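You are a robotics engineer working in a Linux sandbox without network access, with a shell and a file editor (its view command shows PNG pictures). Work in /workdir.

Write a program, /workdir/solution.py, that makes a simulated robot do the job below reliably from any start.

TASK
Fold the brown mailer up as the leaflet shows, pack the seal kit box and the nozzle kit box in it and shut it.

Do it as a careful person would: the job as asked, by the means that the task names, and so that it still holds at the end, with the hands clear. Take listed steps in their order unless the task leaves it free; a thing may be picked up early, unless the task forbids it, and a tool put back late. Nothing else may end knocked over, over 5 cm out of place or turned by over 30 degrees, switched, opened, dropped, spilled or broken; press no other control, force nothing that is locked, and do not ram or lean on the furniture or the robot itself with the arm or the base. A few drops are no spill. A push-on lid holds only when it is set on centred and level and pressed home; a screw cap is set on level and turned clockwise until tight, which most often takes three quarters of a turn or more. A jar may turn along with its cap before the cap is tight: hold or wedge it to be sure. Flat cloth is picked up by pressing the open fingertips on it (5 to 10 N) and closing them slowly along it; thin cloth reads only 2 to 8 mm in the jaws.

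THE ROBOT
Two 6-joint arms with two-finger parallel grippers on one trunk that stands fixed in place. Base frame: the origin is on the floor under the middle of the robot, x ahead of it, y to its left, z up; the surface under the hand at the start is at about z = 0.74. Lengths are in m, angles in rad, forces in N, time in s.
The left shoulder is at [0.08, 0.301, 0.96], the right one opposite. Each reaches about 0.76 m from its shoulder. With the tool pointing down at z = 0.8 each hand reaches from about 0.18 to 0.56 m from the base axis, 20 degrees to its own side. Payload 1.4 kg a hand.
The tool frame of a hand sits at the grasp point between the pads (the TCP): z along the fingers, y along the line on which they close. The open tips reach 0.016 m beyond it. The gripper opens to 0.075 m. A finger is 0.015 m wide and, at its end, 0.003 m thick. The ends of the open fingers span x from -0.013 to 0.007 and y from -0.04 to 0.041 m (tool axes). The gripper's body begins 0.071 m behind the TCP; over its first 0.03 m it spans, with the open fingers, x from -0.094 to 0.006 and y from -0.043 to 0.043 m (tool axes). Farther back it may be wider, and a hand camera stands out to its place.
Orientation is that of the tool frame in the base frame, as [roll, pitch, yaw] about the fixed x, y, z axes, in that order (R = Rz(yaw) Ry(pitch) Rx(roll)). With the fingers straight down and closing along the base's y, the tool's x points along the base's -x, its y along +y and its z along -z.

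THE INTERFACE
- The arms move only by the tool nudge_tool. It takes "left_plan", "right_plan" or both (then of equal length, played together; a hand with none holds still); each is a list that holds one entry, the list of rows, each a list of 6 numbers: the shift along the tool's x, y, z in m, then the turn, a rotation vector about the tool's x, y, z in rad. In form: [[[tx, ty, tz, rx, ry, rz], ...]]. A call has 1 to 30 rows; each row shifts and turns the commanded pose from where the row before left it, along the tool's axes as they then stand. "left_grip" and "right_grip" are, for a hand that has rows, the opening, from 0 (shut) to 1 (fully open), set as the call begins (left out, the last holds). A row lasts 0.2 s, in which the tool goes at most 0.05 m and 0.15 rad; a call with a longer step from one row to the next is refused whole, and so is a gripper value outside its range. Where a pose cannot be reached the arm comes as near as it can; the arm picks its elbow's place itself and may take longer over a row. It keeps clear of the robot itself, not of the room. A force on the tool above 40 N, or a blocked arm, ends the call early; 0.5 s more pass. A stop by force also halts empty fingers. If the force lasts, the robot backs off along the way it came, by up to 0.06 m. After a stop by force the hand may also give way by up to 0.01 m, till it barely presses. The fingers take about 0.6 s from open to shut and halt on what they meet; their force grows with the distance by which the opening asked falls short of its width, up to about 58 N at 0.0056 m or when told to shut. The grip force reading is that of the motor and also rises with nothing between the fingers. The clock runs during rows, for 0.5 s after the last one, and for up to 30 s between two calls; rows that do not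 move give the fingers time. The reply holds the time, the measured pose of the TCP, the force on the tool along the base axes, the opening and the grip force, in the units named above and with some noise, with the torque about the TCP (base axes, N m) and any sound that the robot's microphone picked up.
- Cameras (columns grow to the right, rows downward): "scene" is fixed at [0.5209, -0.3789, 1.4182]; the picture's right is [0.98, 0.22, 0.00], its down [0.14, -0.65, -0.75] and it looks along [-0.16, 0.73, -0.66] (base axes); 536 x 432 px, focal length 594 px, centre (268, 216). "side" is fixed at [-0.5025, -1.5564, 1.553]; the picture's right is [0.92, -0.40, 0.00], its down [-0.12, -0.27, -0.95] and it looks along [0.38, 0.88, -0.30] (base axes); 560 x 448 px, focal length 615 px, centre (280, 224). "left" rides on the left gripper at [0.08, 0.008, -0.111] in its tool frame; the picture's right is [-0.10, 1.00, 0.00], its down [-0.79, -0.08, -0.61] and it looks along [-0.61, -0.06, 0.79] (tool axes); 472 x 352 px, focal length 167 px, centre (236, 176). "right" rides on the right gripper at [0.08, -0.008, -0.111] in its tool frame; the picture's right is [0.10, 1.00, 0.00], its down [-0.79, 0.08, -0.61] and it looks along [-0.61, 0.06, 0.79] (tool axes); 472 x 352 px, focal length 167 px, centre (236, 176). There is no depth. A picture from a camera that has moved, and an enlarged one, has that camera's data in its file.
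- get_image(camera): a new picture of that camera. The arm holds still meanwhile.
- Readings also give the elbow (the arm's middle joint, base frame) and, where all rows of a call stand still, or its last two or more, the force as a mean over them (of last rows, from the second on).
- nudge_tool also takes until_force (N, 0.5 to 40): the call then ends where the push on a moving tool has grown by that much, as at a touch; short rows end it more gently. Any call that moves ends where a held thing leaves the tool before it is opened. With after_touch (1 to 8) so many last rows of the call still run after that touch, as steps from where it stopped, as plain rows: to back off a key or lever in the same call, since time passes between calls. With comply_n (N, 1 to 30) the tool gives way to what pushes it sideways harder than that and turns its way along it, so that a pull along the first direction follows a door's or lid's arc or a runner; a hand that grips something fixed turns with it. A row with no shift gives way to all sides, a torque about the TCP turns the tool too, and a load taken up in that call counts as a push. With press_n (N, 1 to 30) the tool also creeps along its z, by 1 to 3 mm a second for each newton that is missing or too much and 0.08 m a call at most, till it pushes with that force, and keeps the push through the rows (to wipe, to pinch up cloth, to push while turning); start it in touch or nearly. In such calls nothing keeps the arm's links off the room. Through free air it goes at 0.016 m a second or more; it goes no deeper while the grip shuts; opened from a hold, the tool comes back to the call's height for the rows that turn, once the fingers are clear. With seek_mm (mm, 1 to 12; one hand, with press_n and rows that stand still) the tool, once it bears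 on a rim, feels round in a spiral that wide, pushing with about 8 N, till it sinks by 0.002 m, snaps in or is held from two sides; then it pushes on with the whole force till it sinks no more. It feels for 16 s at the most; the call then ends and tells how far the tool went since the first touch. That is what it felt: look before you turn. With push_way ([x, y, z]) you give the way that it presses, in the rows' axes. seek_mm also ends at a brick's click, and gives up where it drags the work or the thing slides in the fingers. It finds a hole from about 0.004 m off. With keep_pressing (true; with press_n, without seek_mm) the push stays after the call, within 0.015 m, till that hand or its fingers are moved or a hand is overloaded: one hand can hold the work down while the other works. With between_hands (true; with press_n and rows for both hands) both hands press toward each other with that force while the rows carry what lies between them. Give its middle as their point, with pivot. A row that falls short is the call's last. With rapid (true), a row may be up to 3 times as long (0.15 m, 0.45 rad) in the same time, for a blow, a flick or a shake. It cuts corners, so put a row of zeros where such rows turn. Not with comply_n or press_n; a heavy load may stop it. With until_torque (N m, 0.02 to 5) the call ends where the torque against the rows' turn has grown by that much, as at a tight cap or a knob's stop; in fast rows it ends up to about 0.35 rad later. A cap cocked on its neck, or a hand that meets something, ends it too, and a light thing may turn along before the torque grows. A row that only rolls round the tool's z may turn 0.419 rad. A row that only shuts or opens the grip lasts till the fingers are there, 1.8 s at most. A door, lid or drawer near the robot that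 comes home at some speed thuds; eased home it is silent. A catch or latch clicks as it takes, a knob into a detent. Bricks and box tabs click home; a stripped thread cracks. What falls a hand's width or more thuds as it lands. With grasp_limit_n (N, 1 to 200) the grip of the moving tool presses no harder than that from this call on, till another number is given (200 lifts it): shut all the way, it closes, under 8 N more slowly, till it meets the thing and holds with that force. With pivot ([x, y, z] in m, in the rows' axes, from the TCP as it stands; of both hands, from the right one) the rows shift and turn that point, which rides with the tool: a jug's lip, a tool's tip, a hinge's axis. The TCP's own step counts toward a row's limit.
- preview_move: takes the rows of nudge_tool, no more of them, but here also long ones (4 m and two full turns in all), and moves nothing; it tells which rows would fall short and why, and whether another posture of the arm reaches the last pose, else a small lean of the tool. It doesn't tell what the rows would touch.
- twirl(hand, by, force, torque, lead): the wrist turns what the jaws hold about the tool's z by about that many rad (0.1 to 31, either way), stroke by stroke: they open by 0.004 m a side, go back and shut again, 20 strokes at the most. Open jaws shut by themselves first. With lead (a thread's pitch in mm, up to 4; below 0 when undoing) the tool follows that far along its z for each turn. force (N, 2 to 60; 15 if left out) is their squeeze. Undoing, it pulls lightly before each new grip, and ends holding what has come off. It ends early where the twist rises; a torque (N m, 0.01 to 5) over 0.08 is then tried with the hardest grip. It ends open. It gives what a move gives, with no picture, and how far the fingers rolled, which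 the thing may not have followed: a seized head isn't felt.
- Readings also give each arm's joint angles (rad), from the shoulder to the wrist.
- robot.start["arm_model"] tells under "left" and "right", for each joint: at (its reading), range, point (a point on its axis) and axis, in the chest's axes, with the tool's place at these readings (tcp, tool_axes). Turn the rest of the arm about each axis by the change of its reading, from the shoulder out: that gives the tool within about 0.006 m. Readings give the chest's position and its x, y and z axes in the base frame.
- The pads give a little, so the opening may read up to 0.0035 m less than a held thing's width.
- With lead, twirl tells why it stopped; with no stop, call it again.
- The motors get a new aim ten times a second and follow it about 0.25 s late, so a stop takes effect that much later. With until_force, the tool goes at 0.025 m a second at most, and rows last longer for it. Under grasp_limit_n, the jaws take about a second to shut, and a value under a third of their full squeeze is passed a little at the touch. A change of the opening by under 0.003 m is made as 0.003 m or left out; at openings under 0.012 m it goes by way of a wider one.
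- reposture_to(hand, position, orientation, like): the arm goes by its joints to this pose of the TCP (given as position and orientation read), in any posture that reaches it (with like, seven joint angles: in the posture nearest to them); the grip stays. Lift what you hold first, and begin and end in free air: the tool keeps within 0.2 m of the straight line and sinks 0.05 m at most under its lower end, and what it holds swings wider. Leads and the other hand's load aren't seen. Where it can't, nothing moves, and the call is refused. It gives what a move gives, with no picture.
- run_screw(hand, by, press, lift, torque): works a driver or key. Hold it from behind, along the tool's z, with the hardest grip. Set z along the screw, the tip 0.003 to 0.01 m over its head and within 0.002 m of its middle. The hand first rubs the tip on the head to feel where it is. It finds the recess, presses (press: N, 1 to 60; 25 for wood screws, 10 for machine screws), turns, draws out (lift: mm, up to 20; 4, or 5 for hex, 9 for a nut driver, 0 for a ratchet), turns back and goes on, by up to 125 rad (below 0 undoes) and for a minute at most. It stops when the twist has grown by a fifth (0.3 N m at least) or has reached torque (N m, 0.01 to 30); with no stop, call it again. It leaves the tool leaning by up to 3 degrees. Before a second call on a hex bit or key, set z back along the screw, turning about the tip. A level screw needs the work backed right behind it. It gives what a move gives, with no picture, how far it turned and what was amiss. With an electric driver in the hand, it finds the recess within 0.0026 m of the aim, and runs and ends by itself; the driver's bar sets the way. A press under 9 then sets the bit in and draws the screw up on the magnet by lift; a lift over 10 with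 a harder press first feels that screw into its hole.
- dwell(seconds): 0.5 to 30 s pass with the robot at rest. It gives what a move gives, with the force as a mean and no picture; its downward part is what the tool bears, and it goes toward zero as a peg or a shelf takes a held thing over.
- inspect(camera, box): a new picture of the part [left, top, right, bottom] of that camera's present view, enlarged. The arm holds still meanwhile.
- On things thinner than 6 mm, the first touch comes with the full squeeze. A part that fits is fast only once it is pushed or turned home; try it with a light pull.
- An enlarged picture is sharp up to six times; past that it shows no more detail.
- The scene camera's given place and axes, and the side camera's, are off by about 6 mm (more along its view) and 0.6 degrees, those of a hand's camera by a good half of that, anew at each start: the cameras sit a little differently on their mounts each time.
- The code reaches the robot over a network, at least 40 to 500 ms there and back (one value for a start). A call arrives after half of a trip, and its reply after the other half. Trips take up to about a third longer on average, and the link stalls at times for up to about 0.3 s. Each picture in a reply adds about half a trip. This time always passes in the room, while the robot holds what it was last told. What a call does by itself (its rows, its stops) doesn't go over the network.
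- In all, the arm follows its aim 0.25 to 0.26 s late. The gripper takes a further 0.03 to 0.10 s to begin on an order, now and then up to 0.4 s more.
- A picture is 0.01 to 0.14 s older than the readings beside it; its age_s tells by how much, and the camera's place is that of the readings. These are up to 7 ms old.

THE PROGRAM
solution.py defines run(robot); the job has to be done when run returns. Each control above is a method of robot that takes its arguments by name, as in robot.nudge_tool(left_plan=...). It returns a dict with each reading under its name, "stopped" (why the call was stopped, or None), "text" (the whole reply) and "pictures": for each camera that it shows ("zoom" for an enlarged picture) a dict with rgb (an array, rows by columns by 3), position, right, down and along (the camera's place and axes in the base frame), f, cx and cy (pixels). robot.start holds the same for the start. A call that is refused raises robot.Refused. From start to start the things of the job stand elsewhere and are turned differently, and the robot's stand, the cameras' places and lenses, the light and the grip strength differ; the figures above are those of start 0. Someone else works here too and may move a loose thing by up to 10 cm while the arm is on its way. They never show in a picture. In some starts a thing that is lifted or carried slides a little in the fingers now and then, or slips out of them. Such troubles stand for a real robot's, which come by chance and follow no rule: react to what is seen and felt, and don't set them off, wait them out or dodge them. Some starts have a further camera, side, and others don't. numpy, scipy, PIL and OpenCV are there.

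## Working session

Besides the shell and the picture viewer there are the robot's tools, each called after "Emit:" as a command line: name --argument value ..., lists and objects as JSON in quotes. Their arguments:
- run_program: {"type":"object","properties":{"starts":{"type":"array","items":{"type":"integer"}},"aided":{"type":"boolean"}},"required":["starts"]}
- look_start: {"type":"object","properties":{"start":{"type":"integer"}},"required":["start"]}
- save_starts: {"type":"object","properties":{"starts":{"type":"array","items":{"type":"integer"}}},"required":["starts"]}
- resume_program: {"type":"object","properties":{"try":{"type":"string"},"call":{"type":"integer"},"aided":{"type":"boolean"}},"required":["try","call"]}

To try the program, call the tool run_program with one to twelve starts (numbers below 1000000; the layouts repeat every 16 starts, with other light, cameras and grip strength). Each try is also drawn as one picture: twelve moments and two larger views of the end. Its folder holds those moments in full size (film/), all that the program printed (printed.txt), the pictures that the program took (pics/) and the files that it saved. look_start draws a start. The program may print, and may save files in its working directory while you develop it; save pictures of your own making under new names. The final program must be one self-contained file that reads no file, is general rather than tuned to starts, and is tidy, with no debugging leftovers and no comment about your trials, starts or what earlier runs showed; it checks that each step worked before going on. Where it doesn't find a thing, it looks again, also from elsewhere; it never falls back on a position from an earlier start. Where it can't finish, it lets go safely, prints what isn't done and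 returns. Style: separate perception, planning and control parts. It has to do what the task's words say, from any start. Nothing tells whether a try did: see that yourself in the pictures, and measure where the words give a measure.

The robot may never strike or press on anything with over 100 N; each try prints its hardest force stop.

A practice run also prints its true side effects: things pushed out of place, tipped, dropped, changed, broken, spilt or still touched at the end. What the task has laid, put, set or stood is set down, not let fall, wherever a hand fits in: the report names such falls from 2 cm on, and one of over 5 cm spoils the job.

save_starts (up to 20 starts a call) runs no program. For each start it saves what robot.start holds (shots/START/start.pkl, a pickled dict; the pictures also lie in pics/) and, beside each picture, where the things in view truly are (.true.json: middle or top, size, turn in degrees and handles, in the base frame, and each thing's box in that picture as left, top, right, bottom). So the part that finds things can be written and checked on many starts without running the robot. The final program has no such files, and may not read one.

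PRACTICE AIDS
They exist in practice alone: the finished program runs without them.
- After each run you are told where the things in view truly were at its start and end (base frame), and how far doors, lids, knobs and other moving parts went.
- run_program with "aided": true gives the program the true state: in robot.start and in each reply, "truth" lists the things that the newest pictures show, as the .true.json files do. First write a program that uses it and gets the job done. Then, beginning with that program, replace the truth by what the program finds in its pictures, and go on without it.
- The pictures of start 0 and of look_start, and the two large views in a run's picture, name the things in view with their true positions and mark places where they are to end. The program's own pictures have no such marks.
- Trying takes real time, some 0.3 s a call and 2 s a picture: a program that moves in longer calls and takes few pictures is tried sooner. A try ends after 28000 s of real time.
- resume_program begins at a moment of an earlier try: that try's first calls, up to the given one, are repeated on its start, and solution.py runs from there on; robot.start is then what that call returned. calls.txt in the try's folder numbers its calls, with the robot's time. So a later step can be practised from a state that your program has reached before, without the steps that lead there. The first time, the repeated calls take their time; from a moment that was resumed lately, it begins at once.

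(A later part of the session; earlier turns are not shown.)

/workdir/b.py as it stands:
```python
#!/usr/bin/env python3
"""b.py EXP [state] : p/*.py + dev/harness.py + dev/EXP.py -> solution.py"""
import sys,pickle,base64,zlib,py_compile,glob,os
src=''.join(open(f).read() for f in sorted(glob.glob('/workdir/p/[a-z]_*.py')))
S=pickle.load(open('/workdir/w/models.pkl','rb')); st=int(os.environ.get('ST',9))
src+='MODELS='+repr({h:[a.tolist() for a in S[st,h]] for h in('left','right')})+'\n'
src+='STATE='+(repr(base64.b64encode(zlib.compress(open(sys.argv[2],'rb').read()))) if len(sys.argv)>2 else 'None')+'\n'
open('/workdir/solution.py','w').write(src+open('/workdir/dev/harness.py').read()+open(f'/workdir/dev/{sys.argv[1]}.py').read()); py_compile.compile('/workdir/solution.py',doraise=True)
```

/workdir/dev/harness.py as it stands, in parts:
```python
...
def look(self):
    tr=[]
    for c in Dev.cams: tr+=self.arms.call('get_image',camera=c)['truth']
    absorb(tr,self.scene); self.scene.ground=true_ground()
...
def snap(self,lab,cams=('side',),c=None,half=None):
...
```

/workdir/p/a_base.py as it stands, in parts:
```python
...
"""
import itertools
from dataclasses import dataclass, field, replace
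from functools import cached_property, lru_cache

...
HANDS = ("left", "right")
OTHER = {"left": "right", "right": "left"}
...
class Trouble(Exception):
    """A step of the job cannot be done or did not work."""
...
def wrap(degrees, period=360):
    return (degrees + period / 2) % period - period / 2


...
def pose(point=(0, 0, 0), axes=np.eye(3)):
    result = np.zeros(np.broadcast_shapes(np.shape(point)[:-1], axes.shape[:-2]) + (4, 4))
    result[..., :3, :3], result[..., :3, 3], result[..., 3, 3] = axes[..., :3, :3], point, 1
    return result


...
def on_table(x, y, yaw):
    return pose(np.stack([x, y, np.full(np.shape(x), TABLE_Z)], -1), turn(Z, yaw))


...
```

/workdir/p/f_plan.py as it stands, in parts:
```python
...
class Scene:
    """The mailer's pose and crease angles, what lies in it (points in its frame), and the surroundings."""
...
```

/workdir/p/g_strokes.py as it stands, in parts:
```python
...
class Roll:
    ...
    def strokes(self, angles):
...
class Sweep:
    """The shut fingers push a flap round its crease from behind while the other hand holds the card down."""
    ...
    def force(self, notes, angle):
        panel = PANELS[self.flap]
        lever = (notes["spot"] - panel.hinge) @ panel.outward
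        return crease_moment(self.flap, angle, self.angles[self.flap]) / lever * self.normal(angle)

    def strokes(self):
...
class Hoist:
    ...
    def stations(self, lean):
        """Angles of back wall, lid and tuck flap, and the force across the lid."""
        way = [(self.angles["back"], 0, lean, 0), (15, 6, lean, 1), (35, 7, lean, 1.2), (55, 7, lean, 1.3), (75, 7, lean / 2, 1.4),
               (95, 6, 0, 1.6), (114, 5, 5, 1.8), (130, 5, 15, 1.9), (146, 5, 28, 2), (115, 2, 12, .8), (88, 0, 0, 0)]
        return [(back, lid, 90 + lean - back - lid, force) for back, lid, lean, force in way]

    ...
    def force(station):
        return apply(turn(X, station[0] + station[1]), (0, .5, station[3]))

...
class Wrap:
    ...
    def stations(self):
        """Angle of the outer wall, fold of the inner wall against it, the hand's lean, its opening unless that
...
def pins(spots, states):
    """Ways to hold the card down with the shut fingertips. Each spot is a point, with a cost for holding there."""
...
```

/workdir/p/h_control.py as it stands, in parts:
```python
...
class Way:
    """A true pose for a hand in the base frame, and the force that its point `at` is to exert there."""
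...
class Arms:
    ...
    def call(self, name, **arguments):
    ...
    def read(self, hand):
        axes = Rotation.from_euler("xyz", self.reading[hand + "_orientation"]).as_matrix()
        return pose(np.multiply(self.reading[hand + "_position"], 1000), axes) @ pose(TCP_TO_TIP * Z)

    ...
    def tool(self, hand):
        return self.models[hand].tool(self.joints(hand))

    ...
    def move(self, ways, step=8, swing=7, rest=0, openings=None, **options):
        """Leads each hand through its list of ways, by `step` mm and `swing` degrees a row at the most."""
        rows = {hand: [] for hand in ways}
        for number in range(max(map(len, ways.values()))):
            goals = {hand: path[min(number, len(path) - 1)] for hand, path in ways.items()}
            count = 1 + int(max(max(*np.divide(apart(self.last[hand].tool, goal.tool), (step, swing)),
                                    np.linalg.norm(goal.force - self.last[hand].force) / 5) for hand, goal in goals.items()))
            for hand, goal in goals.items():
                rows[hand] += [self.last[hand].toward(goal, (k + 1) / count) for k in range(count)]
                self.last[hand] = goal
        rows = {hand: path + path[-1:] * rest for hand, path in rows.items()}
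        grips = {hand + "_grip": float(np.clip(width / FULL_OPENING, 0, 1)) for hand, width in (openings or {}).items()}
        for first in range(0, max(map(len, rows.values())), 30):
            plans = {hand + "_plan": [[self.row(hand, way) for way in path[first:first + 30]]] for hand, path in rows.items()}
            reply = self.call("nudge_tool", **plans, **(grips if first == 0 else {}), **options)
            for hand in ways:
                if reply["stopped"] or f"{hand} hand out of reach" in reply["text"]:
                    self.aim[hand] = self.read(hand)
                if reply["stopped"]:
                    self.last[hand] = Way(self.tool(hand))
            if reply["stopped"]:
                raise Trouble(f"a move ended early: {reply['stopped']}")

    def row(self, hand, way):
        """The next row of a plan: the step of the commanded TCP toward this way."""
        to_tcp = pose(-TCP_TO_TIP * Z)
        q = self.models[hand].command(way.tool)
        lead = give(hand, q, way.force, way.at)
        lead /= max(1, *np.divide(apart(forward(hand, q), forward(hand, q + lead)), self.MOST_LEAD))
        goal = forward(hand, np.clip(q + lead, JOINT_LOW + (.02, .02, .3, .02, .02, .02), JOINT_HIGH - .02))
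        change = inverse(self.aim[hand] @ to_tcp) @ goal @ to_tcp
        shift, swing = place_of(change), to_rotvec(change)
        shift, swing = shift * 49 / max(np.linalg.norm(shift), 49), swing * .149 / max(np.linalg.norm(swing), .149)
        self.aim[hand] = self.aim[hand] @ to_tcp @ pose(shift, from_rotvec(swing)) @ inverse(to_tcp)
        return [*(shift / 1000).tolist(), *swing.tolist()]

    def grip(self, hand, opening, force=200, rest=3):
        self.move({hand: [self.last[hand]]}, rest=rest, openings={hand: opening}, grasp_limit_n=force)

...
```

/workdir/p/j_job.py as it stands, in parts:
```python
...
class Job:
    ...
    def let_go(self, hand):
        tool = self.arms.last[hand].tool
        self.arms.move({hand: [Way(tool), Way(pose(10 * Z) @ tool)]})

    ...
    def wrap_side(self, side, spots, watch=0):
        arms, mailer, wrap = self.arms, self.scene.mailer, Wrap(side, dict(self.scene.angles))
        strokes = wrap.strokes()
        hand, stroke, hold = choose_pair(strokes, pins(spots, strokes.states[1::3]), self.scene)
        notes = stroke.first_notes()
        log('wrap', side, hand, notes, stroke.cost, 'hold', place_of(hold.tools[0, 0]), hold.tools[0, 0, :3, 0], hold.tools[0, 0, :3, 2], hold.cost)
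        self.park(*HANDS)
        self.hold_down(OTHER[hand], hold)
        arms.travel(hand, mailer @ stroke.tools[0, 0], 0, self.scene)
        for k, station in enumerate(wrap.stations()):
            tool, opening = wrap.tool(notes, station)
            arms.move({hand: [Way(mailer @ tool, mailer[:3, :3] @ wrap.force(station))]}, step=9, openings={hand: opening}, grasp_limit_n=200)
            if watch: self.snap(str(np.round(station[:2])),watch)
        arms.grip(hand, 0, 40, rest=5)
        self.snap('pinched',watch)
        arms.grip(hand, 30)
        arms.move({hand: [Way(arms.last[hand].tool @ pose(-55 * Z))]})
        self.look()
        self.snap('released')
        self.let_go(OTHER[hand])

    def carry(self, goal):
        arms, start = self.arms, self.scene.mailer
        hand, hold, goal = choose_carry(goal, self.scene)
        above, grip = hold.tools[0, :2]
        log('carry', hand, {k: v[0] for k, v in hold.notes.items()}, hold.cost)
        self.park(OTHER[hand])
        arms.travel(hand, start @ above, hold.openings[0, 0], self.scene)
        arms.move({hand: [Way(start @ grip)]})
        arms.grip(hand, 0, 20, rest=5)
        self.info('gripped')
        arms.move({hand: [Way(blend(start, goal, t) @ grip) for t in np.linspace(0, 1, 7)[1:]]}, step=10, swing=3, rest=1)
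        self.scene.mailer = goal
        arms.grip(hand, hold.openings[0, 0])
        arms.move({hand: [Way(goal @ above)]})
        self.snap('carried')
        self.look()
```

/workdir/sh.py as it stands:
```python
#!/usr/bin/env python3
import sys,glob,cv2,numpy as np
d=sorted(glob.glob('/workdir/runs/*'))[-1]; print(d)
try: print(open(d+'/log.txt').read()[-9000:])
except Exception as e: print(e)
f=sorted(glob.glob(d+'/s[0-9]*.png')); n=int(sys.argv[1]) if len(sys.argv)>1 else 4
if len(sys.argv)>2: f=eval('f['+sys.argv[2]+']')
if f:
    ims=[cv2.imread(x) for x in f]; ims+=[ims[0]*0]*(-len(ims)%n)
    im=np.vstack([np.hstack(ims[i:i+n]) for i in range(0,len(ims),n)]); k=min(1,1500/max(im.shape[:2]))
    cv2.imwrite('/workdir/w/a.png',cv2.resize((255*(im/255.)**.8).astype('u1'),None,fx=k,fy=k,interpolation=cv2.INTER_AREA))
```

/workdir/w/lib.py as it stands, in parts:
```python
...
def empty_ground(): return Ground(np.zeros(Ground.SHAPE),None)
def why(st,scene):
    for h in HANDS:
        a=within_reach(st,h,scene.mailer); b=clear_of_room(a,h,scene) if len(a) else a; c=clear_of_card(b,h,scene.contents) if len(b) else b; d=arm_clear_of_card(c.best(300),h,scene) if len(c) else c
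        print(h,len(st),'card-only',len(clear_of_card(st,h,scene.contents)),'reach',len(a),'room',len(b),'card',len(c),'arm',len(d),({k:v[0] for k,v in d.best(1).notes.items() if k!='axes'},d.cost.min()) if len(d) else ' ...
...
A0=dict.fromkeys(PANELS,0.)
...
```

```bash
cd /workdir && ./sh.py 5
```

```text
/workdir/runs/039_start9
   options left 2 [1.5] 83
   options right 0 [] 0
wrap left left {'y': -24.0, 'flip': -1.0, 'pitch': -30.0} [1.5] hold [45.4  1.8  7.1] [ 0.8  0.1 -0.6] [-0.6  0.2 -0.8] [2.4]
[238] [ 0 48] L [-161.6  -26.2    6.5] err[ 2.9 -2.2  2.3] F[-1.4 -3.3  3.8] w0.0 R [52.2 -0.4  3.6] err[ 6.8 -2.2 -3.6] F[-1.2 -1.  14.1] w0.0
       dM=[0.3 0.  0. ] tilt=0 li=41 lt=4 lo=5 rbe=10 front=74 back=80 lfe=94 lbe=88
[240] [10 42] L [-159.2  -25.3   13.9] err[ 1.7 -1.3  1.8] F[-0.2 -0.4 -5. ] w0.0 R [52.1 -0.4  3.6] err[ 6.7 -2.2 -3.6] F[ 1.8 -0.5 14.3] w0.0
       dM=[ 0.3  0.1 -0. ] tilt=0 li=40 lt=5 lo=9 rbe=10 front=74 back=80 lfe=94 lbe=88
[242] [25. 31.] L [-154.6  -21.8   19.5] err[-8.7  2.2 -4.4] F[-5.6  0.5 -2.2] w0.0 R [52.3 -0.3  3.5] err[ 6.9 -2.1 -3.7] F[ 1.2 -1.7 14.5] w0.0
       dM=[ 0.3  0.1 -0. ] tilt=0 lt=6 li=39 lo=15 rbe=10 front=74 back=80 lfe=94 lbe=88
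[244] [45. 31.] L [-139.7  -16.9   37.6] err[-7.7  7.1 -0.5] F[-5.3  2.4 -3.1] w0.0 R [52.4 -0.3  3.5] err[ 7.  -2.1 -3.7] F[ 0.4 -1.1 13.9] w0.0
       dM=[ 0.4  0.1 -0.3] tilt=0 lt=2 li=30 lo=36 lfe=94 rbe=10 front=74 back=80 lbe=88
[246] [70. 31.] L [-114.8  -21.7   51.4] err[-2.7  2.3 -2. ] F[-1.4  1.6 -2.3] w0.0 R [52.4 -0.3  3.5] err[ 7.  -2.1 -3.7] F[ 0.9 -0.6 14.4] w0.0
       dM=[ 0.3  0.2 -0.1] tilt=0 lt=1 li=30 lo=63 lfe=94 rbe=10 lbe=88 front=74 back=80 lw=-1
[248] [95. 31.] L [-99.7 -23.8  51.5] err[-2.9  0.2 -3.4] F[-0.9  1.2 -1.3] w24.9 R [52.4 -0.3  3.5] err[ 7.  -2.1 -3.7] F[ 0.4 -1.3 14.4] w0.0
       dM=[ 0.3  0.3 -0.2] tilt=0 lfe=94 lt=1 lo=90 li=29 rbe=10 lbe=89 front=74 back=80 lw=-1
[250] [92. 41.] L [-103.4  -25.    60.3] err[-4.7 -1.  -5.2] F[-1.6  0.5 -1.6] w54.8 R [52.5 -0.4  3.6] err[ 7.1 -2.2 -3.6] F[ 1.4 -0.1 13.9] w0.0
       dM=[0.6 0.1 0. ] tilt=0 lt=2 lfe=95 lo=92 li=30 rbe=10 front=74 lbe=98 back=80 lw=-1
[252] [90 58] L [-91.6 -26.3  61.8] err[-2.3 -2.3 -4. ] F[-2.2 -0.8  2.6] w74.8 R [52.5 -0.4  3.6] err[ 7.1 -2.2 -3.6] F[ 0.7 -0.4 13.6] w0.0
       dM=[ 0.6  0.1 -0. ] tilt=0 lt=8 lfe=99 lo=93 li=44 rbe=10 lbe=104 front=74 back=80 lw=-1
[254] [90 74] L [-70.6 -25.   67.3] err[-0.8 -1.   0.4] F[-2.5 -3.   1.3] w55.8 R [52.5 -0.3  3.6] err[ 7.1 -2.1 -3.6] F[ 0.4 -1.  13.3] w0.0
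       dM=[ 0.6  0.1 -0. ] tilt=0 lt=12 lfe=100 li=54 lo=93 rbe=10 lbe=106 front=74 back=80 lw=-1
[256] [90 90] L [-66.5 -24.1  60.3] err[ 1.9 -0.1  2.6] F[-1.2 -0.8  0.3] w55.8 R [52.6 -0.3  3.6] err[ 7.2 -2.  -3.6] F[-0.3 -1.  13.1] w0.0
       dM=[ 0.6  0.1 -0. ] tilt=0 lt=14 lfe=100 li=67 lo=93 rbe=10 lbe=106 front=74 back=80 lw=-1
[258] [ 90 105] L [-66.5 -23.3  53.8] err[2.1 0.7 3.4] F[-1.7 -0.5  1.8] w50.1 R [52.5 -0.3  3.6] err[ 7.1 -2.1 -3.6] F[ 1.  -0.3 14.4] w0.0
       dM=[ 0.6  0.1 -0. ] tilt=0 lfe=99 lt=10 li=88 lo=92 lbe=104 rbe=10 front=74 back=80 lw=-1
[260] [ 90 120] L [-67.4 -22.3  48.3] err[2.7 1.7 4. ] F[-1.1 -0.1  1.8] w43.2 R [52.5 -0.4  3.5] err[ 7.1 -2.1 -3.6] F[ 0.9 -2.2 14.1] w0.0
       dM=[ 0.6  0.1 -0. ] tilt=0 lfe=100 lt=12 li=102 lo=93 lbe=105 rbe=10 front=74 back=80 lw=-1
[262] [ 90 135] L [-68.7 -21.7  43. ] err[3.4 2.3 4.8] F[-1.9 -1.   2.3] w37.4 R [52.5 -0.3  3.5] err[ 7.1 -2.1 -3.6] F[ 0.7 -1.1 13.8] w0.0
       dM=[ 0.6  0.1 -0. ] tilt=0 lfe=99 lt=10 li=117 lo=93 lbe=104 rbe=10 front=74 back=80 lw=-1
[264] [ 90 150] L [-72.9 -21.5  39. ] err[2.4 2.5 5.9] F[-2.  -1.8  3.7] w27.4 R [52.6 -0.2  3.4] err[ 7.2 -2.  -3.7] F[ 0.9 -0.5 14.2] w0.0
       dM=[0.7 0.1 0. ] tilt=0 lfe=90 li=130 lt=14 lo=90 lbe=90 rbe=10 front=74 back=79 lw=-1
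   ! 266 stopped in row 1 (left hand): the held thing left the tool; the commanded pose is now the measured one
ABORT a move ended early: stopped in row 1 (left hand): the held thing left the tool; the commanded pose is now the measured one
[266] abort L [-77.7 -20.1  37.2] err[0. 0. 0.] F[ 0.1 -0.4  0. ] w20.6 R [45.1  5.   9.2] err[-0.3  3.3  2.1] F[ 0.5 -0.4 -1.8] w0.0
       dM=[0.3 0.  0. ] tilt=0 lfe=90 li=123 lt=35 lo=90 lbe=90 rbe=10 back=79 front=74 lw=-1
took 39.29
```

View /workdir/w/a.png

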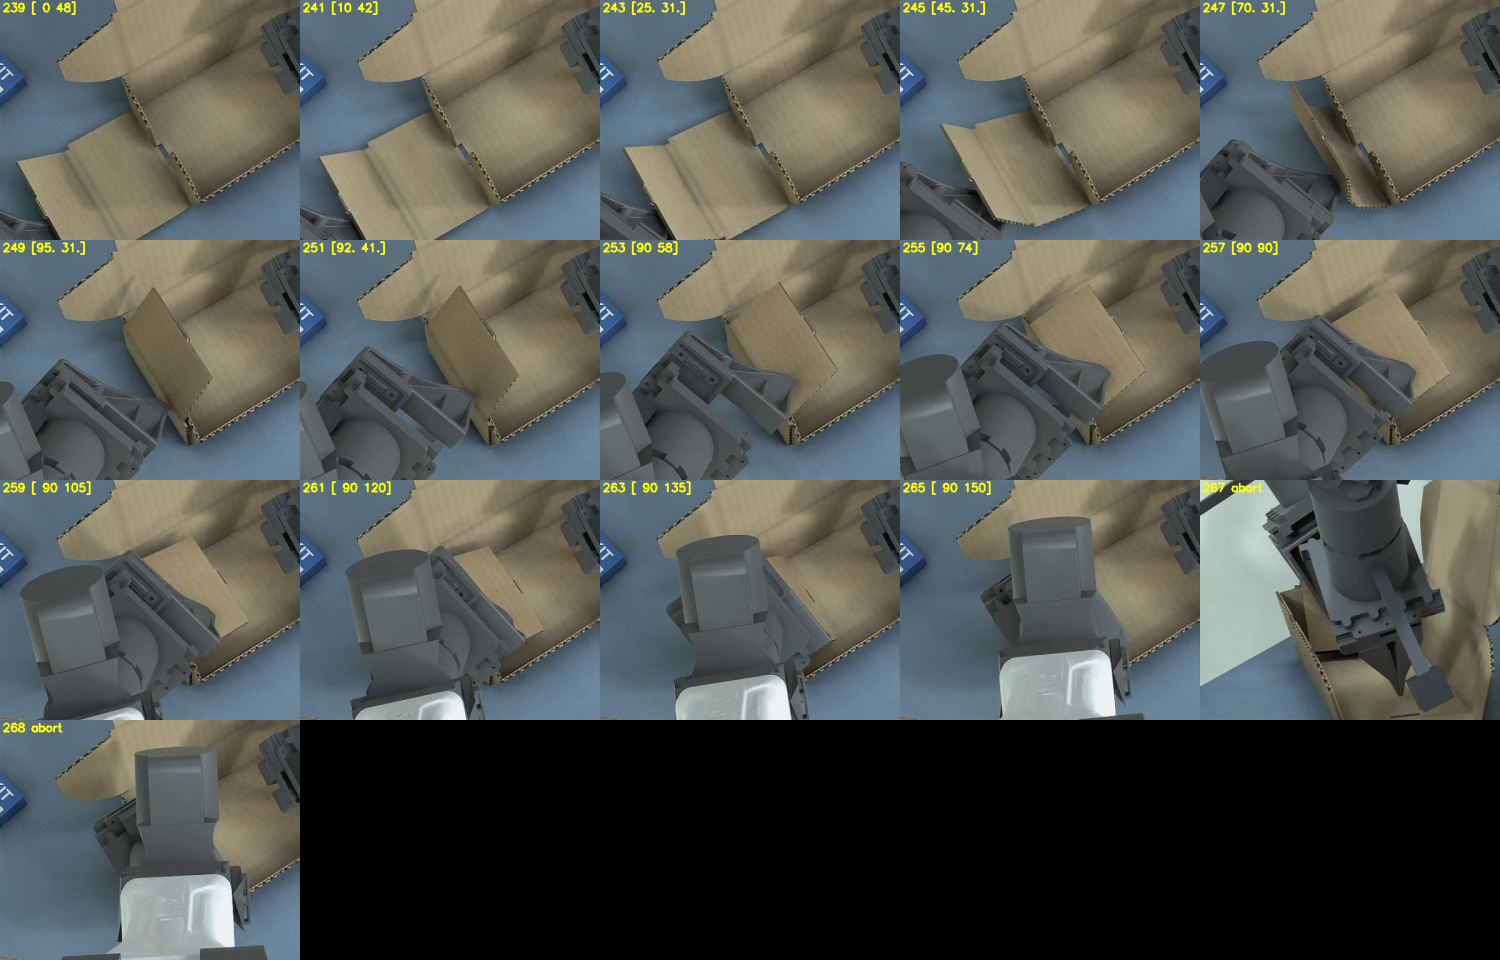

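```bash
cd /workdir && python3 - <<'E'
s=open('p/h_control.py').read()
a=s.index("        for first in range(0, max(map(len, rows.values())), 30):"); b=s.index("    def row(self")
s=s[:a]+'''        done, total, stops = 0, max(map(len, rows.values())), 0
        while done < total:
            plans = {hand + "_plan": [[self.row(hand, way) for way in path[done:done + 30]]] for hand, path in rows.items()}
            reply = self.call("nudge_tool", **plans, **(grips if done == 0 else {}), **options)
            for hand in HANDS:
                if reply["stopped"] or f"{hand} hand out of reach" in reply["text"]:
                    self.aim[hand] = self.read(hand)
            if not reply["stopped"]:
                done += 30
            elif "left the tool" in reply["stopped"] and stops < 3:
                done, total, stops = done + int(re.search(r"row (\\d+)", reply["stopped"])[1]) - 1, total + 1, stops + 1
                rows = {hand: (rows.get(hand, []) + [self.last[hand]] * total)[:total] for hand in HANDS}
            else:
                self.last = {hand: Way(self.tool(hand)) for hand in HANDS}
                raise Trouble(f"a move ended early: {reply['stopped']}")

'''+s[b:]
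open('p/h_control.py','w').write(s)
s=open('p/a_base.py').read()
s=s.replace("import itertools\n","import itertools\nimport re\n")
open('p/a_base.py','w').write(s)
s=open('p/j_job.py').read()
s=s.replace("if watch: self.snap(str(np.round(station[:2])),watch)","if watch and k>12: self.snap(str(np.round(station[:2])),watch)")
open('p/j_job.py','w').write(s)
E
./b.py e5 runs/038_start9/ears.st && ./dry.py
```

```text
   options left 2 [1.5] 83
   options right 0 [] 0
wrap left left {'y': -24.0, 'flip': -1.0, 'pitch': -30.0} [1.5] hold [45.4  1.8  7.1] [ 0.8  0.1 -0.6] [-0.6  0.2 -0.8] [2.4]
SAVED left call 270 mailer [387.   -4.3 -97.2]
took 3.7
```

Emit:
resume_program --try "runs/038_start9" --call 230 --aided true

```text
start 9: the program ran to its end; ended at 562 s after 40 calls; force stops 0; side effects: none; picture: runs/040_start9/film.png
truly, at the start (base frame, m): brown mailer middle [0.389, -0.088, 0.741], turned -99.0 degrees; seal kit box middle [0.572, 0.161, 0.75], turned -174.0 degrees; brown mailer inside top [0.393, -0.089, 0.743], turned -99.0 degrees; nozzle kit box middle [0.255, -0.316, 0.75], turned -52.0 degrees; brown mailer right wall top middle [0.365, -0.241, 0.741], turned to -0.0 degrees (shut 90.0, open 0.0); brown mailer right inner wall middle [0.36, -0.275, 0.741], turned to -0.0 degrees (shut 90.0, open 0.0); brown mailer right front ear middle [0.292, -0.182, 0.741], turned to -0.0 degrees (shut 90.0, open 0.0); brown mailer right outer wall middle [0.371, -0.207, 0.741], turned to -0.0 degrees (shut 90.0, open 0.0); brown mailer right back ear middle [0.453, -0.207, 0.741], turned to 0.0 degrees (shut 90.0, open 0.0); brown mailer front wall middle [0.308, -0.075, 0.741], turned to 0.0 degrees (shut 90.0, open 0.0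); inlet valve middle [0.182, -0.37, 0.753], turned -135.0 degrees; inlet valve middle [0.224, -0.412, 0.753], turned -110.0 degrees; brown mailer back wall middle [0.471, -0.101, 0.741], turned to -0.0 degrees (shut 90.0, open 0.0); inlet valve middle [0.267, -0.455, 0.753], turned -85.0 degrees; brown mailer right lid wing middle [0.536, -0.213, 0.741], turned to 0.0 degrees (shut 90.0, open 0.0); brown mailer left front ear middle [0.325, 0.031, 0.741], turned to -0.0 degrees (shut 90.0, open 0.0)
truly, at the end (base frame, m): brown mailer middle [0.387, -0.004, 0.741], turned -97.0 degrees; seal kit box middle [0.572, 0.161, 0.75], turned -174.0 degrees; brown mailer inside top [0.391, -0.005, 0.743], turned -97.0 degrees; nozzle kit box middle [0.255, -0.316, 0.75], turned -52.0 degrees; inlet valve middle [0.224, -0.412, 0.753], turned -110.0 degrees; inlet valve middle [0.182, -0.37, 0.753], turned -135.0 degrees; inlet valve middle [0.267, -0.455, 0.753], turned -85.0 degrees; brown mailer right inner wall middle [0.364, -0.188, 0.757], turned to 29.1 degrees (shut 90.0, open 0.0); brown mailer right lid wing middle [0.444, -0.112, 0.853], turned to -0.6 degrees (shut 90.0, open 0.0); brown mailer left wall top middle [0.403, 0.122, 0.795], turned to 25.6 degrees (shut 90.0, open 0.0); brown mailer right wall top middle [0.368, -0.158, 0.742], turned to 0.3 degrees (shut 90.0, open 0.0); brown mailer right front ear middle [0.315, -0.104, 0.771], turned to 0.9 degrees (shut 90.0, open 0.0); brown mailer left inner wall middle [0.4, 0.097, 0.814], turned to 71.3 degrees (shut 90.0, open 0.0); leaflet middle [0.34, -0.662, 0.873], turned -135.0 degrees; brown mailer right outer wall middle [0.372, -0.123, 0.742], turned to 0.4 degrees (shut 90.0, open 0.0); brown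 mailer right back ear middle [0.427, -0.117, 0.772], turned to 10.2 degrees (shut 90.0, open 0.0)
truly, parts that move: brown mailer right wall top turns from 90 (shut) to 0 (open) degrees: -0 at the start, -0 to 0.3 on the way, 0.3 at the end; brown mailer right inner wall turns from 90 (shut) to 0 (open) degrees: -0 at the start, -0 to 29.1 on the way, 29.1 at the end; brown mailer right front ear turns from 90 (shut) to 0 (open) degrees: -0 at the start, -0 to 0.9 on the way, 0.9 at the end; brown mailer right outer wall turns from 90 (shut) to 0 (open) degrees: -0 at the start, -0 to 0.7 on the way, 0.4 at the end; brown mailer right back ear turns from 90 (shut) to 0 (open) degrees: 0 at the start, 0 to 10.3 on the way, 10.2 at the end; brown mailer front wall turns from 90 (shut) to 0 (open) degrees: 0 at the start, 0 to 74.5 on the way, 74.5 at the end; brown mailer back wall turns from 90 (shut) to 0 (open) degrees: -0 at the start, -0 to 80.8 on the way, 79.6 at the end; brown mailer right lid wing turns from 90 (shut) to 0 (open) degrees: 0 at the start, -0.6 to 0 on the way, -0.6 at the end
```

```bash
cd /workdir && ./sh.py 4
```

```text
/workdir/runs/040_start9
   options left 2 [1.5] 83
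   options right 0 [] 0
wrap left left {'y': -24.0, 'flip': -1.0, 'pitch': -30.0} [1.5] hold [45.4  1.8  7.1] [ 0.8  0.1 -0.6] [-0.6  0.2 -0.8] [2.4]
[251] [ 90 150] L [-73.2 -21.4  39.3] err[2.1 2.6 6.2] F[-2.1 -2.1  4.6] w27.6 R [52.5 -0.2  3.6] err[ 7.1 -2.  -3.6] F[ 0.2 -0.5 14.1] w0.0
       dM=[0.7 0.1 0. ] tilt=0 lfe=90 li=130 lt=14 lo=90 lbe=90 rbe=10 front=74 back=80 lw=-1
[253] [ 90 165] L [-76.1 -21.3  37.5] err[3.4 2.7 9.3] F[-4.6 -4.8  3.7] w20.4 R [52.8  0.2  3.6] err[ 7.4 -1.6 -3.5] F[ 0.6 -1.7 12.7] w0.0
       dM=[0.7 0.1 0. ] tilt=0 lfe=90 li=126 lt=31 lo=90 lbe=90 rbe=10 front=74 back=80 lw=-1
[255] [ 90 180] L [-79.4 -21.4  35.9] err[ 5.2  2.6 11.1] F[-6.  -6.4  8.5] w13.5 R [52.7  0.2  3.6] err[ 7.3 -1.6 -3.5] F[ 0.6 -0.9 13. ] w0.0
       dM=[0.7 0.1 0. ] tilt=0 lfe=90 li=125 lt=44 lo=90 lbe=90 rbe=10 front=74 back=80 lw=-1
[257] pinched L [-81.  -21.4  35.3] err[ 3.7  2.6 10.5] F[-2.1 -0.5  3.2] w8.9 R [52.6 -0.1  3.5] err[ 7.2 -1.8 -3.6] F[ 0.3 -0.8 15.2] w0.0
       dM=[0.7 0.1 0. ] tilt=0 lfe=90 li=124 lt=54 lo=90 lbe=90 rbe=10 front=74 back=80 lw=-1
[262] released L [-85.  -51.6  70.9] err[ 0.3 -0.1 -1.6] F[ 2.5  2.8 -0.8] w29.7 R [52.  -0.1  3.5] err[ 7.2 -1.8 -3.6] F[ 1.3 -1.2 15.5] w0.0
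       dM=[0. 0. 0.] tilt=0 lfe=87 li=77 lt=28 rbe=10 lo=68 front=74 back=80 lbe=88
[268] side
       dM=[ 0.2 -1.1  0.5] tilt=0 ri=29 lt=26 li=71 rbe=10
SAVED left call 270 mailer [387.   -4.6 -97.2]
took 46.72
```

View /workdir/w/a.png

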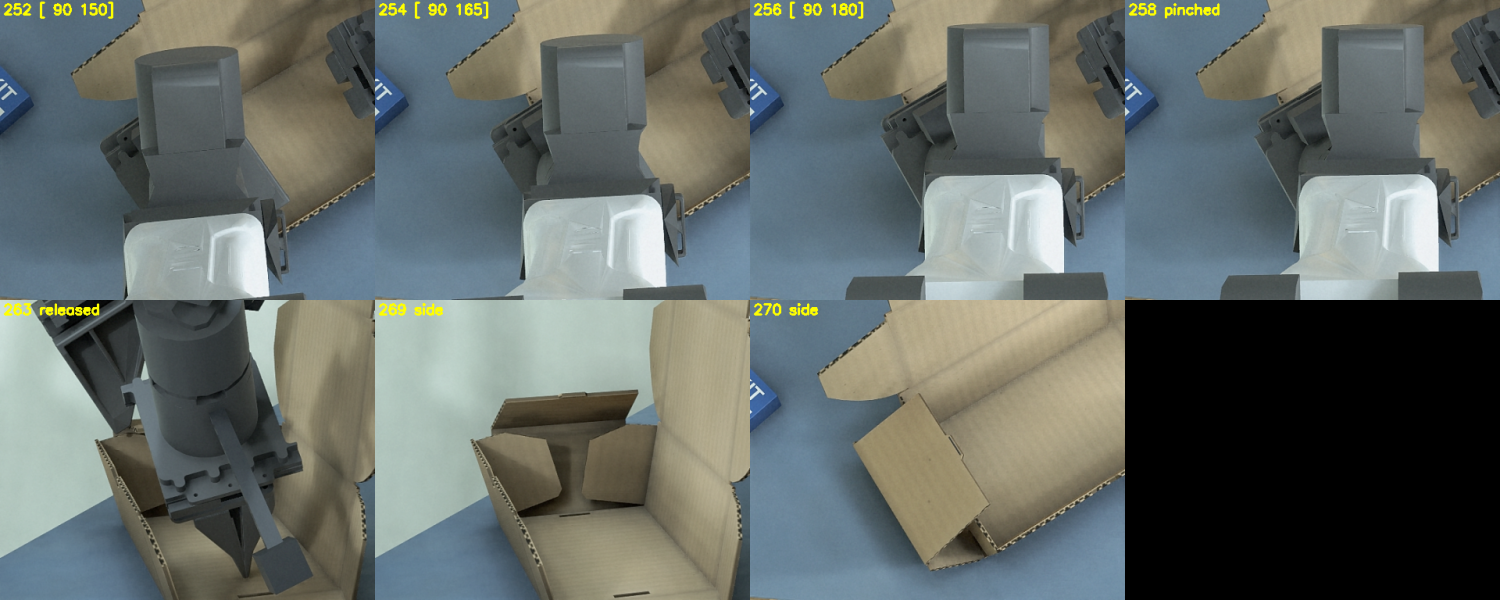

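```bash
cd /workdir && python3 - <<'E'
s=open('p/j_job.py').read()
a=s.index("        for k, station in enumerate(wrap.stations()):"); b=s.index("    def carry(")
s=s[:a]+'''        for k, station in enumerate(wrap.stations()[:-2]):
            tool, opening = wrap.tool(notes, station)
            arms.move({hand: [Way(mailer @ tool, mailer[:3, :3] @ wrap.force(station))]}, step=9, openings={hand: opening}, grasp_limit_n=200)
        tool = mailer @ wrap.tool(notes, wrap.stations()[-1])[0]
        arms.move({hand: [Way(pose(14 * Z) @ tool)]})
        self.snap('upright', watch)
        arms.grip(hand, 0, 8, rest=6)
        self.snap('pinched', watch)
        for f in (10, 18, 26):
            arms.move({hand: [Way(pose((14 - f / 2) * Z) @ tool, -f * Z)]}, step=3, rest=2)
            self.snap(f'down {f}', watch)
        arms.move({hand: [Way(pose(-2 * Z) @ tool)]})
        arms.grip(hand, 0, 40, rest=5)
        self.snap('pinched', watch)
        arms.grip(hand, 30)
        arms.move({hand: [Way(arms.last[hand].tool @ pose(-55 * Z))]})
        self.look()
        self.snap('released')
        self.let_go(OTHER[hand])

'''+s[b:]
open('p/j_job.py','w').write(s)
E
./b.py e5 runs/038_start9/ears.st && ./dry.py
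```

```text
   options left 2 [1.5] 83
   options right 0 [] 0
wrap left left {'y': -24.0, 'flip': -1.0, 'pitch': -30.0} [1.5] hold [45.4  1.8  7.1] [ 0.8  0.1 -0.6] [-0.6  0.2 -0.8] [2.4]
SAVED left call 276 mailer [387.   -4.3 -97.2]
took 4.06
```

Emit:
resume_program --try "runs/038_start9" --call 230 --aided true

```text
start 9: the program ran to its end; ended at 570 s after 46 calls; force stops 0; side effects: none; picture: runs/041_start9/film.png
truly, at the start (base frame, m): brown mailer middle [0.389, -0.088, 0.741], turned -99.0 degrees; seal kit box middle [0.572, 0.161, 0.75], turned -174.0 degrees; brown mailer inside top [0.393, -0.089, 0.743], turned -99.0 degrees; nozzle kit box middle [0.255, -0.316, 0.75], turned -52.0 degrees; brown mailer right wall top middle [0.365, -0.241, 0.741], turned to -0.0 degrees (shut 90.0, open 0.0); brown mailer right inner wall middle [0.36, -0.275, 0.741], turned to -0.0 degrees (shut 90.0, open 0.0); brown mailer right front ear middle [0.292, -0.182, 0.741], turned to -0.0 degrees (shut 90.0, open 0.0); brown mailer right outer wall middle [0.371, -0.207, 0.741], turned to -0.0 degrees (shut 90.0, open 0.0); brown mailer right back ear middle [0.453, -0.207, 0.741], turned to 0.0 degrees (shut 90.0, open 0.0); brown mailer front wall middle [0.308, -0.075, 0.741], turned to 0.0 degrees (shut 90.0, open 0.0); inlet valve middle [0.182, -0.37, 0.753], turned -135.0 degrees; inlet valve middle [0.224, -0.412, 0.753], turned -110.0 degrees; brown mailer back wall middle [0.471, -0.101, 0.741], turned to -0.0 degrees (shut 90.0, open 0.0); inlet valve middle [0.267, -0.455, 0.753], turned -85.0 degrees; brown mailer right lid wing middle [0.536, -0.213, 0.741], turned to 0.0 degrees (shut 90.0, open 0.0); brown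 mailer left front ear middle [0.325, 0.031, 0.741], turned to -0.0 degrees (shut 90.0, open 0.0)
truly, at the end (base frame, m): brown mailer middle [0.387, -0.004, 0.741], turned -97.0 degrees; seal kit box middle [0.572, 0.161, 0.75], turned -174.0 degrees; brown mailer inside top [0.391, -0.005, 0.743], turned -97.0 degrees; nozzle kit box middle [0.255, -0.316, 0.75], turned -52.0 degrees; inlet valve middle [0.224, -0.412, 0.753], turned -110.0 degrees; inlet valve middle [0.182, -0.37, 0.753], turned -135.0 degrees; inlet valve middle [0.267, -0.455, 0.753], turned -85.0 degrees; brown mailer right inner wall middle [0.365, -0.188, 0.757], turned to 29.1 degrees (shut 90.0, open 0.0); brown mailer right lid wing middle [0.444, -0.112, 0.853], turned to -0.6 degrees (shut 90.0, open 0.0); brown mailer left wall top middle [0.403, 0.123, 0.795], turned to 27.3 degrees (shut 90.0, open 0.0); brown mailer right wall top middle [0.368, -0.158, 0.742], turned to 0.3 degrees (shut 90.0, open 0.0); brown mailer right front ear middle [0.316, -0.104, 0.771], turned to 0.9 degrees (shut 90.0, open 0.0); brown mailer left inner wall middle [0.4, 0.096, 0.811], turned to 75.1 degrees (shut 90.0, open 0.0); leaflet middle [0.34, -0.662, 0.873], turned -135.0 degrees; brown mailer left lid wing middle [0.469, 0.086, 0.853], turned to -1.3 degrees (shut 90.0, open 0.0); brown mailer left front ear middle [0.361, 0.086, 0.776], turned to 86.3 degrees (shut 90.0, open 0.0)
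truly, parts that move: brown mailer right wall top turns from 90 (shut) to 0 (open) degrees: -0 at the start, -0 to 0.3 on the way, 0.3 at the end; brown mailer right inner wall turns from 90 (shut) to 0 (open) degrees: -0 at the start, -0 to 29.1 on the way, 29.1 at the end; brown mailer right front ear turns from 90 (shut) to 0 (open) degrees: -0 at the start, -0 to 0.9 on the way, 0.9 at the end; brown mailer right outer wall turns from 90 (shut) to 0 (open) degrees: -0 at the start, -0 to 0.6 on the way, 0.4 at the end; brown mailer right back ear turns from 90 (shut) to 0 (open) degrees: 0 at the start, 0 to 10.3 on the way, 10.2 at the end; brown mailer front wall turns from 90 (shut) to 0 (open) degrees: 0 at the start, 0 to 75.2 on the way, 75.2 at the end; brown mailer back wall turns from 90 (shut) to 0 (open) degrees: -0 at the start, -0 to 80.8 on the way, 79.7 at the end; brown mailer right lid wing turns from 90 (shut) to 0 (open) degrees: 0 at the start, -0.6 to 0 on the way, -0.6 at the end
```

```bash
cd /workdir && ./sh.py 3 '-3:'
```

```text
/workdir/runs/041_start9
   options left 2 [1.5] 83
   options right 0 [] 0
wrap left left {'y': -24.0, 'flip': -1.0, 'pitch': -30.0} [1.5] hold [45.4  1.8  7.1] [ 0.8  0.1 -0.6] [-0.6  0.2 -0.8] [2.4]
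[252] upright L [-74.8 -20.   42.3] err[9.9 4.  3.5] F[-2.3 -3.4  1. ] w27.6 R [52.7 -0.4  3.6] err[ 7.3 -2.1 -3.6] F[ 1.4 -1.1 14.3] w0.0
       dM=[0.6 0.1 0. ] tilt=0 lfe=90 li=130 lt=13 lo=90 lbe=90 rbe=10 front=74 back=80 lw=-1
[254] pinched L [-76.  -19.5  42.3] err[8.7 4.5 3.5] F[-0.2 -1.2  1. ] w24.6 R [52.7 -0.4  3.6] err[ 7.3 -2.1 -3.6] F[ 1.  -1.5 13.8] w0.0
       dM=[0.5 0.1 0. ] tilt=0 lfe=90 li=129 lt=18 lo=90 lbe=90 rbe=10 front=74 back=80 lw=-1
[256] down 10 L [-78.4 -21.8  37.8] err[6.3 2.2 4. ] F[0.2 2.4 7.1] w19.9 R [52.7 -0.3  3.6] err[ 7.3 -2.  -3.6] F[ 1.1 -1.5 13.8] w0.0
       dM=[0.5 0.1 0. ] tilt=0 lfe=90 li=125 lt=33 lo=90 lbe=90 rbe=10 front=74 back=80 lw=-1
[258] down 18 L [-80.8 -25.1  28.1] err[ 3.8 -1.1 -1.7] F[ 0.8  1.5 13.9] w17.8 R [52.7 -0.3  3.6] err[ 7.3 -2.  -3.6] F[-0.2 -1.2 12.6] w0.0
       dM=[0.6 0.1 0. ] tilt=0 lfe=90 li=123 lo=90 lt=42 lbe=90 rbe=10 front=74 back=80 lw=-1
[260] down 26 L [-81.1 -27.8  18. ] err[ 3.5 -3.8 -7.8] F[2.3 2.6 9.2] w17.5 R [52.7 -0.3  3.6] err[ 7.3 -2.  -3.6] F[ 0.6 -1.  13.8] w0.0
       dM=[0.6 0.1 0. ] tilt=0 lfe=90 li=123 lo=90 lt=46 lbe=90 rbe=10 front=74 back=80
[263] pinched L [-83.8 -24.8  17.6] err[ 0.8 -0.8 -5.2] F[ 1.3  1.8 -3.6] w8.3 R [52.7 -0.3  3.6] err[ 7.2 -2.  -3.5] F[ 0.9 -1.2 13.9] w0.0
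       dM=[0.4 0.  0. ] tilt=0 lfe=90 lo=90 li=123 lt=56 lbe=90 rbe=10 front=75 back=80
[268] released L [-86.6 -50.1  69.3] err[-1.4  1.3 -1.1] F[ 0.9  2.4 -1.4] w30.3 R [52.1 -0.3  3.6] err[ 7.1 -2.1 -3.5] F[ 1.4  0.1 14.2] w0.0
       dM=[-0.  0.  0.] tilt=0 lfe=86 li=77 lt=28 rbe=10 lo=72 front=75 back=80 lbe=88
[274] side
       dM=[ 1.  -0.6  0.6] tilt=0 ri=29 lt=27 li=75 lw=-1 lfe=86
SAVED left call 276 mailer [386.9  -4.5 -97.1]
took 59.12
```

View /workdir/w/a.png

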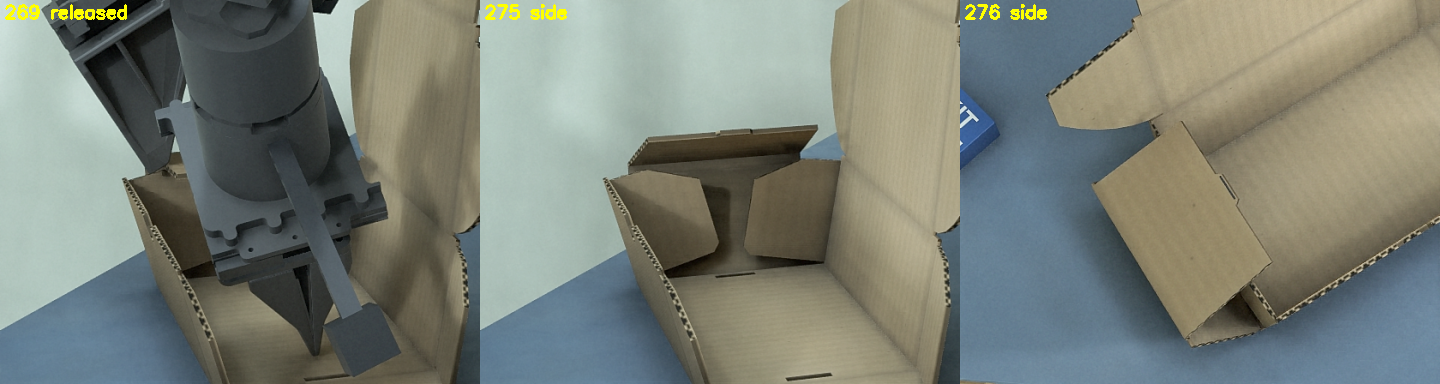

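```bash
cd /workdir
head -40 runs/035_start9/log.txt | cut -c1-220; cat dev/e1.py
```

```text
roll left inner left {'spot': 20.0, 'flip': -1.0, 'pitch': 20.0} [0.3]
[49] rest -0 w0 66.6 tips [-200.2   23.1   34.4] [-153.3   23.1    3.3] z [-29.8  19.3 -44.9] w 56.3 g 10.0 F [ 5.   2.4 10.8]
[54] rest 15 w0 64.6 tips [-186.6   25.9   41.3] [-145.7   25.7    2.6] z [-36.8  20.2 -39. ] w 56.3 g 6.0 F [ 2.1  0.1 13.2]
[55] held L [-166.2   25.8   21.9] err[ 1.8  0.2 -4.1] F[-3.1  1.3 13.5] w56.3
       dM=[7.3 0.2 0.9] tilt=0 li=58 lt=2 lfe=-1 front=79
[60] released L [-190.8   28.7   19.5] err[-0.1  0.3 -0.3] F[ 2.2 -8.6  0.5] w75.0
       dM=[0. 0. 0.] tilt=0 li=30 lfe=-1 front=79
roll right inner right {'spot': 30.0, 'flip': 1.0, 'pitch': -10.0} [0.8]
[68] rest -0 w0 67.9 tips [151.7  28.3   1.6] [190.3  27.5  26.6] z [ 30.7  -9.  -47.5] w 46.0 g 0.1 F [-4.  -2.  18.3]
[73] rest -0 w0 71.1 tips [152.1  23.4   1.6] [204.6  23.   38.2] z [ 32.1 -10.4 -46.3] w 64.0 g 6.7 F [-5.9 -2.7 19.4]
[78] rest 15 w0 70.5 tips [152.4  23.1   2. ] [193.6  22.9  44.2] z [ 40.4 -10.2 -39.4] w 58.9 g 5.8 F [-5.4 -3.8 15.3]
[79] held R [173.   23.3  22.7] err[ 4.4 -0.8 -2.6] F[ 5.  -0.2 14.8] w57.8
       dM=[-0.7 -0.6  0.8] tilt=0 ri=58 rfe=-1 front=79
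[84] released R [185.9  22.8  17.7] err[ 0.4  0.2 -1.1] F[-2.1  0.8 -2.5] w74.7
       dM=[-0.   0.1 -0. ] tilt=0 ri=30 rfe=-1 front=79
roll tuck right {'spot': 35.0, 'flip': 1.0, 'pitch': 5.0} [0.]
[91] rest 0 w0 67.9 tips [ 28.2 206.6   2.5] [ 28.1 253.8  34.4] z [ -5.1  31.9 -47.3] w 57.0 g 5.8 F [ 3.8 -2.4 16.5]
[96] rest 16 w0 62.8 tips [ 25.7 206.4   3.5] [ 26.8 239.7  41.8] z [ -5.7  43.1 -37.3] w 50.8 g 9.6 F [ 2.5 -4.7 17.2]
[101] rest 36 w0 52.6 tips [ 28.8 197.3   4.4] [ 28.8 199.    6.1] z [ -5.6  41.6 -39. ] w 2.4 g 28.8 F [ 1.1  3.4 16.4]
[103] held R [ 27.9 195.7   4.2] err[-1.1 -0.3 -0.3] F[ 2.6  0.7 19.3] w2.4
       dM=[-1.4 -7.9 -0.5] tilt=0 tuck=140 ri=30
[108] released R [ 26.1 240.1  21.5] err[-2.2  0.2  2.3] F[ 2.6 -1.6  0.1] w75.0
       dM=[0. 0. 0.] tilt=0 tuck=83 ri=30
SAVED tuck call 109 mailer [ 377.9  -36.8 -137. ]
   options left 0 [] 0
   options right 13 [0.2] 94
hoist right {'x': 0.0, 'flip': 1.0, 'pitch': -15.0, 'lean': 0.0} [0.2] hold [-64.2  -8.    4.6] [ 1.  -0.   0.3] [ 0.3 -0.  -1. ] [0.6]
[121] gripped L [-68.  -11.2   0.5] err[-3.8 -3.2 -4. ] F[ 0.5 -1.5 16.6] w30.1 R [  0.3 213.3  30.8] err[ 0.3 -0.7  2.3] F[0.1 0.2 0.2] w1.9
       dM=[-0.2  0.6  0.2] tilt=0 tuck=89 front=79 li=30
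[140] released R [  7.8 129.6 223.9] err[-0.3  2.5 -3.9] F[-1.   0.6 -1.4] w30.0
       dM=[ 0.  -0.3 -0. ] tilt=16 tuck=44 back=32 front=76
SAVED back call 141 mailer [ 326.2   21.1 -138.8]
carry left {'x': -28.0, 'flip': -1.0, 'pitch': 0.0} [0.1]
[148] gripped L [-29.4 -58.7  42.1] err[-1.4 -0.4  2.1] F[ 0.  -0.1  0.9] w0.0
[151] carried L [-30.2 -64.7  75.6] err[-2.2  0.6 -3.8] F[ 1.4  1.4 -1.2] w26.0
       dM=[ 37.2  -5.6 -49.5] tilt=0 front=79 back=32 ri=27 li=30
SAVED carried call 154 mailer [ 393.1  -57.  -141.5]
   options left 0 [] 0
   options right 0 [] 0
ABORT the arms cannot make the stroke together
BH=('floor','back','left outer','right outer','left back ear','right back ear')
def main(j):
    j.park('left','right'); j.look(); A=j.scene.angles
    j.roll_up(Roll('front',63.1,(-60,-40,40,60),52,140,('floor','front'))); j.save('front')
    j.carry(on_table(420,-100,-132)); j.save('carried')
    j.roll_up(Roll('back',59.7,(-108,-104,104,108),48,72,BH)); j.save('rolled')
    j.swing_back(watch=4); j.save('back')
```

```bash
cd /workdir && cat > w/u6.py <<'E'
exec(open('w/lib.py').read())
A={**A0,'front':72,'back':70,'left front ear':90,'left back ear':90,'right front ear':90,'right back ear':90,'left inner':30,'right inner':30}
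sc=Scene(on_table(395,-10,-93),A,empty_ground())
import time
for flap,spots in (('front',[(x,-105) for x in(-60,-30,30,60)]),('back',[(x,y) for x in(-78,78) for y in(105,)])):
    t=time.time(); st=Sweep(flap,spots,92,A).strokes(); why(st,sc); print(time.time()-t)
# ridge press
B={**A,'front':82,'back':80,'left outer':90,'left top':30,'left inner':75}
for s,sd in((-1,'left'),):
    st=pins([(s*84,y,73,0) for y in(-30,-15,0)],[B]); why(st,sc)
E
python3 w/u6.py
```

```text
left 12288 card-only 11503 reach 6805 room 2518 card 2398 arm 300 ({'spot': array([ -60., -105.]), 'follow': np.float64(0.0)}, np.float64(0.06030737921409157))
right 12288 card-only 11503 reach 6743 room 2410 card 2327 arm 300 ({'spot': array([ -60., -105.]), 'follow': np.float64(0.0)}, np.float64(0.06030737921409157))
13.448132753372192
left 6096 card-only 789 reach 72 room 56 card 0 arm 0 
right 6096 card-only 800 reach 232 room 208 card 0 arm 0 
1.98294997215271
left 1728 card-only 1152 reach 833 room 833 card 668 arm 293 ({'at': array([ 0., -0.,  0.])}, np.float64(0.0))
right 1728 card-only 1155 reach 538 room 538 card 393 arm 300 ({'at': array([6. , 1.6, 0. ])}, np.float64(0.04938271604938271))
```

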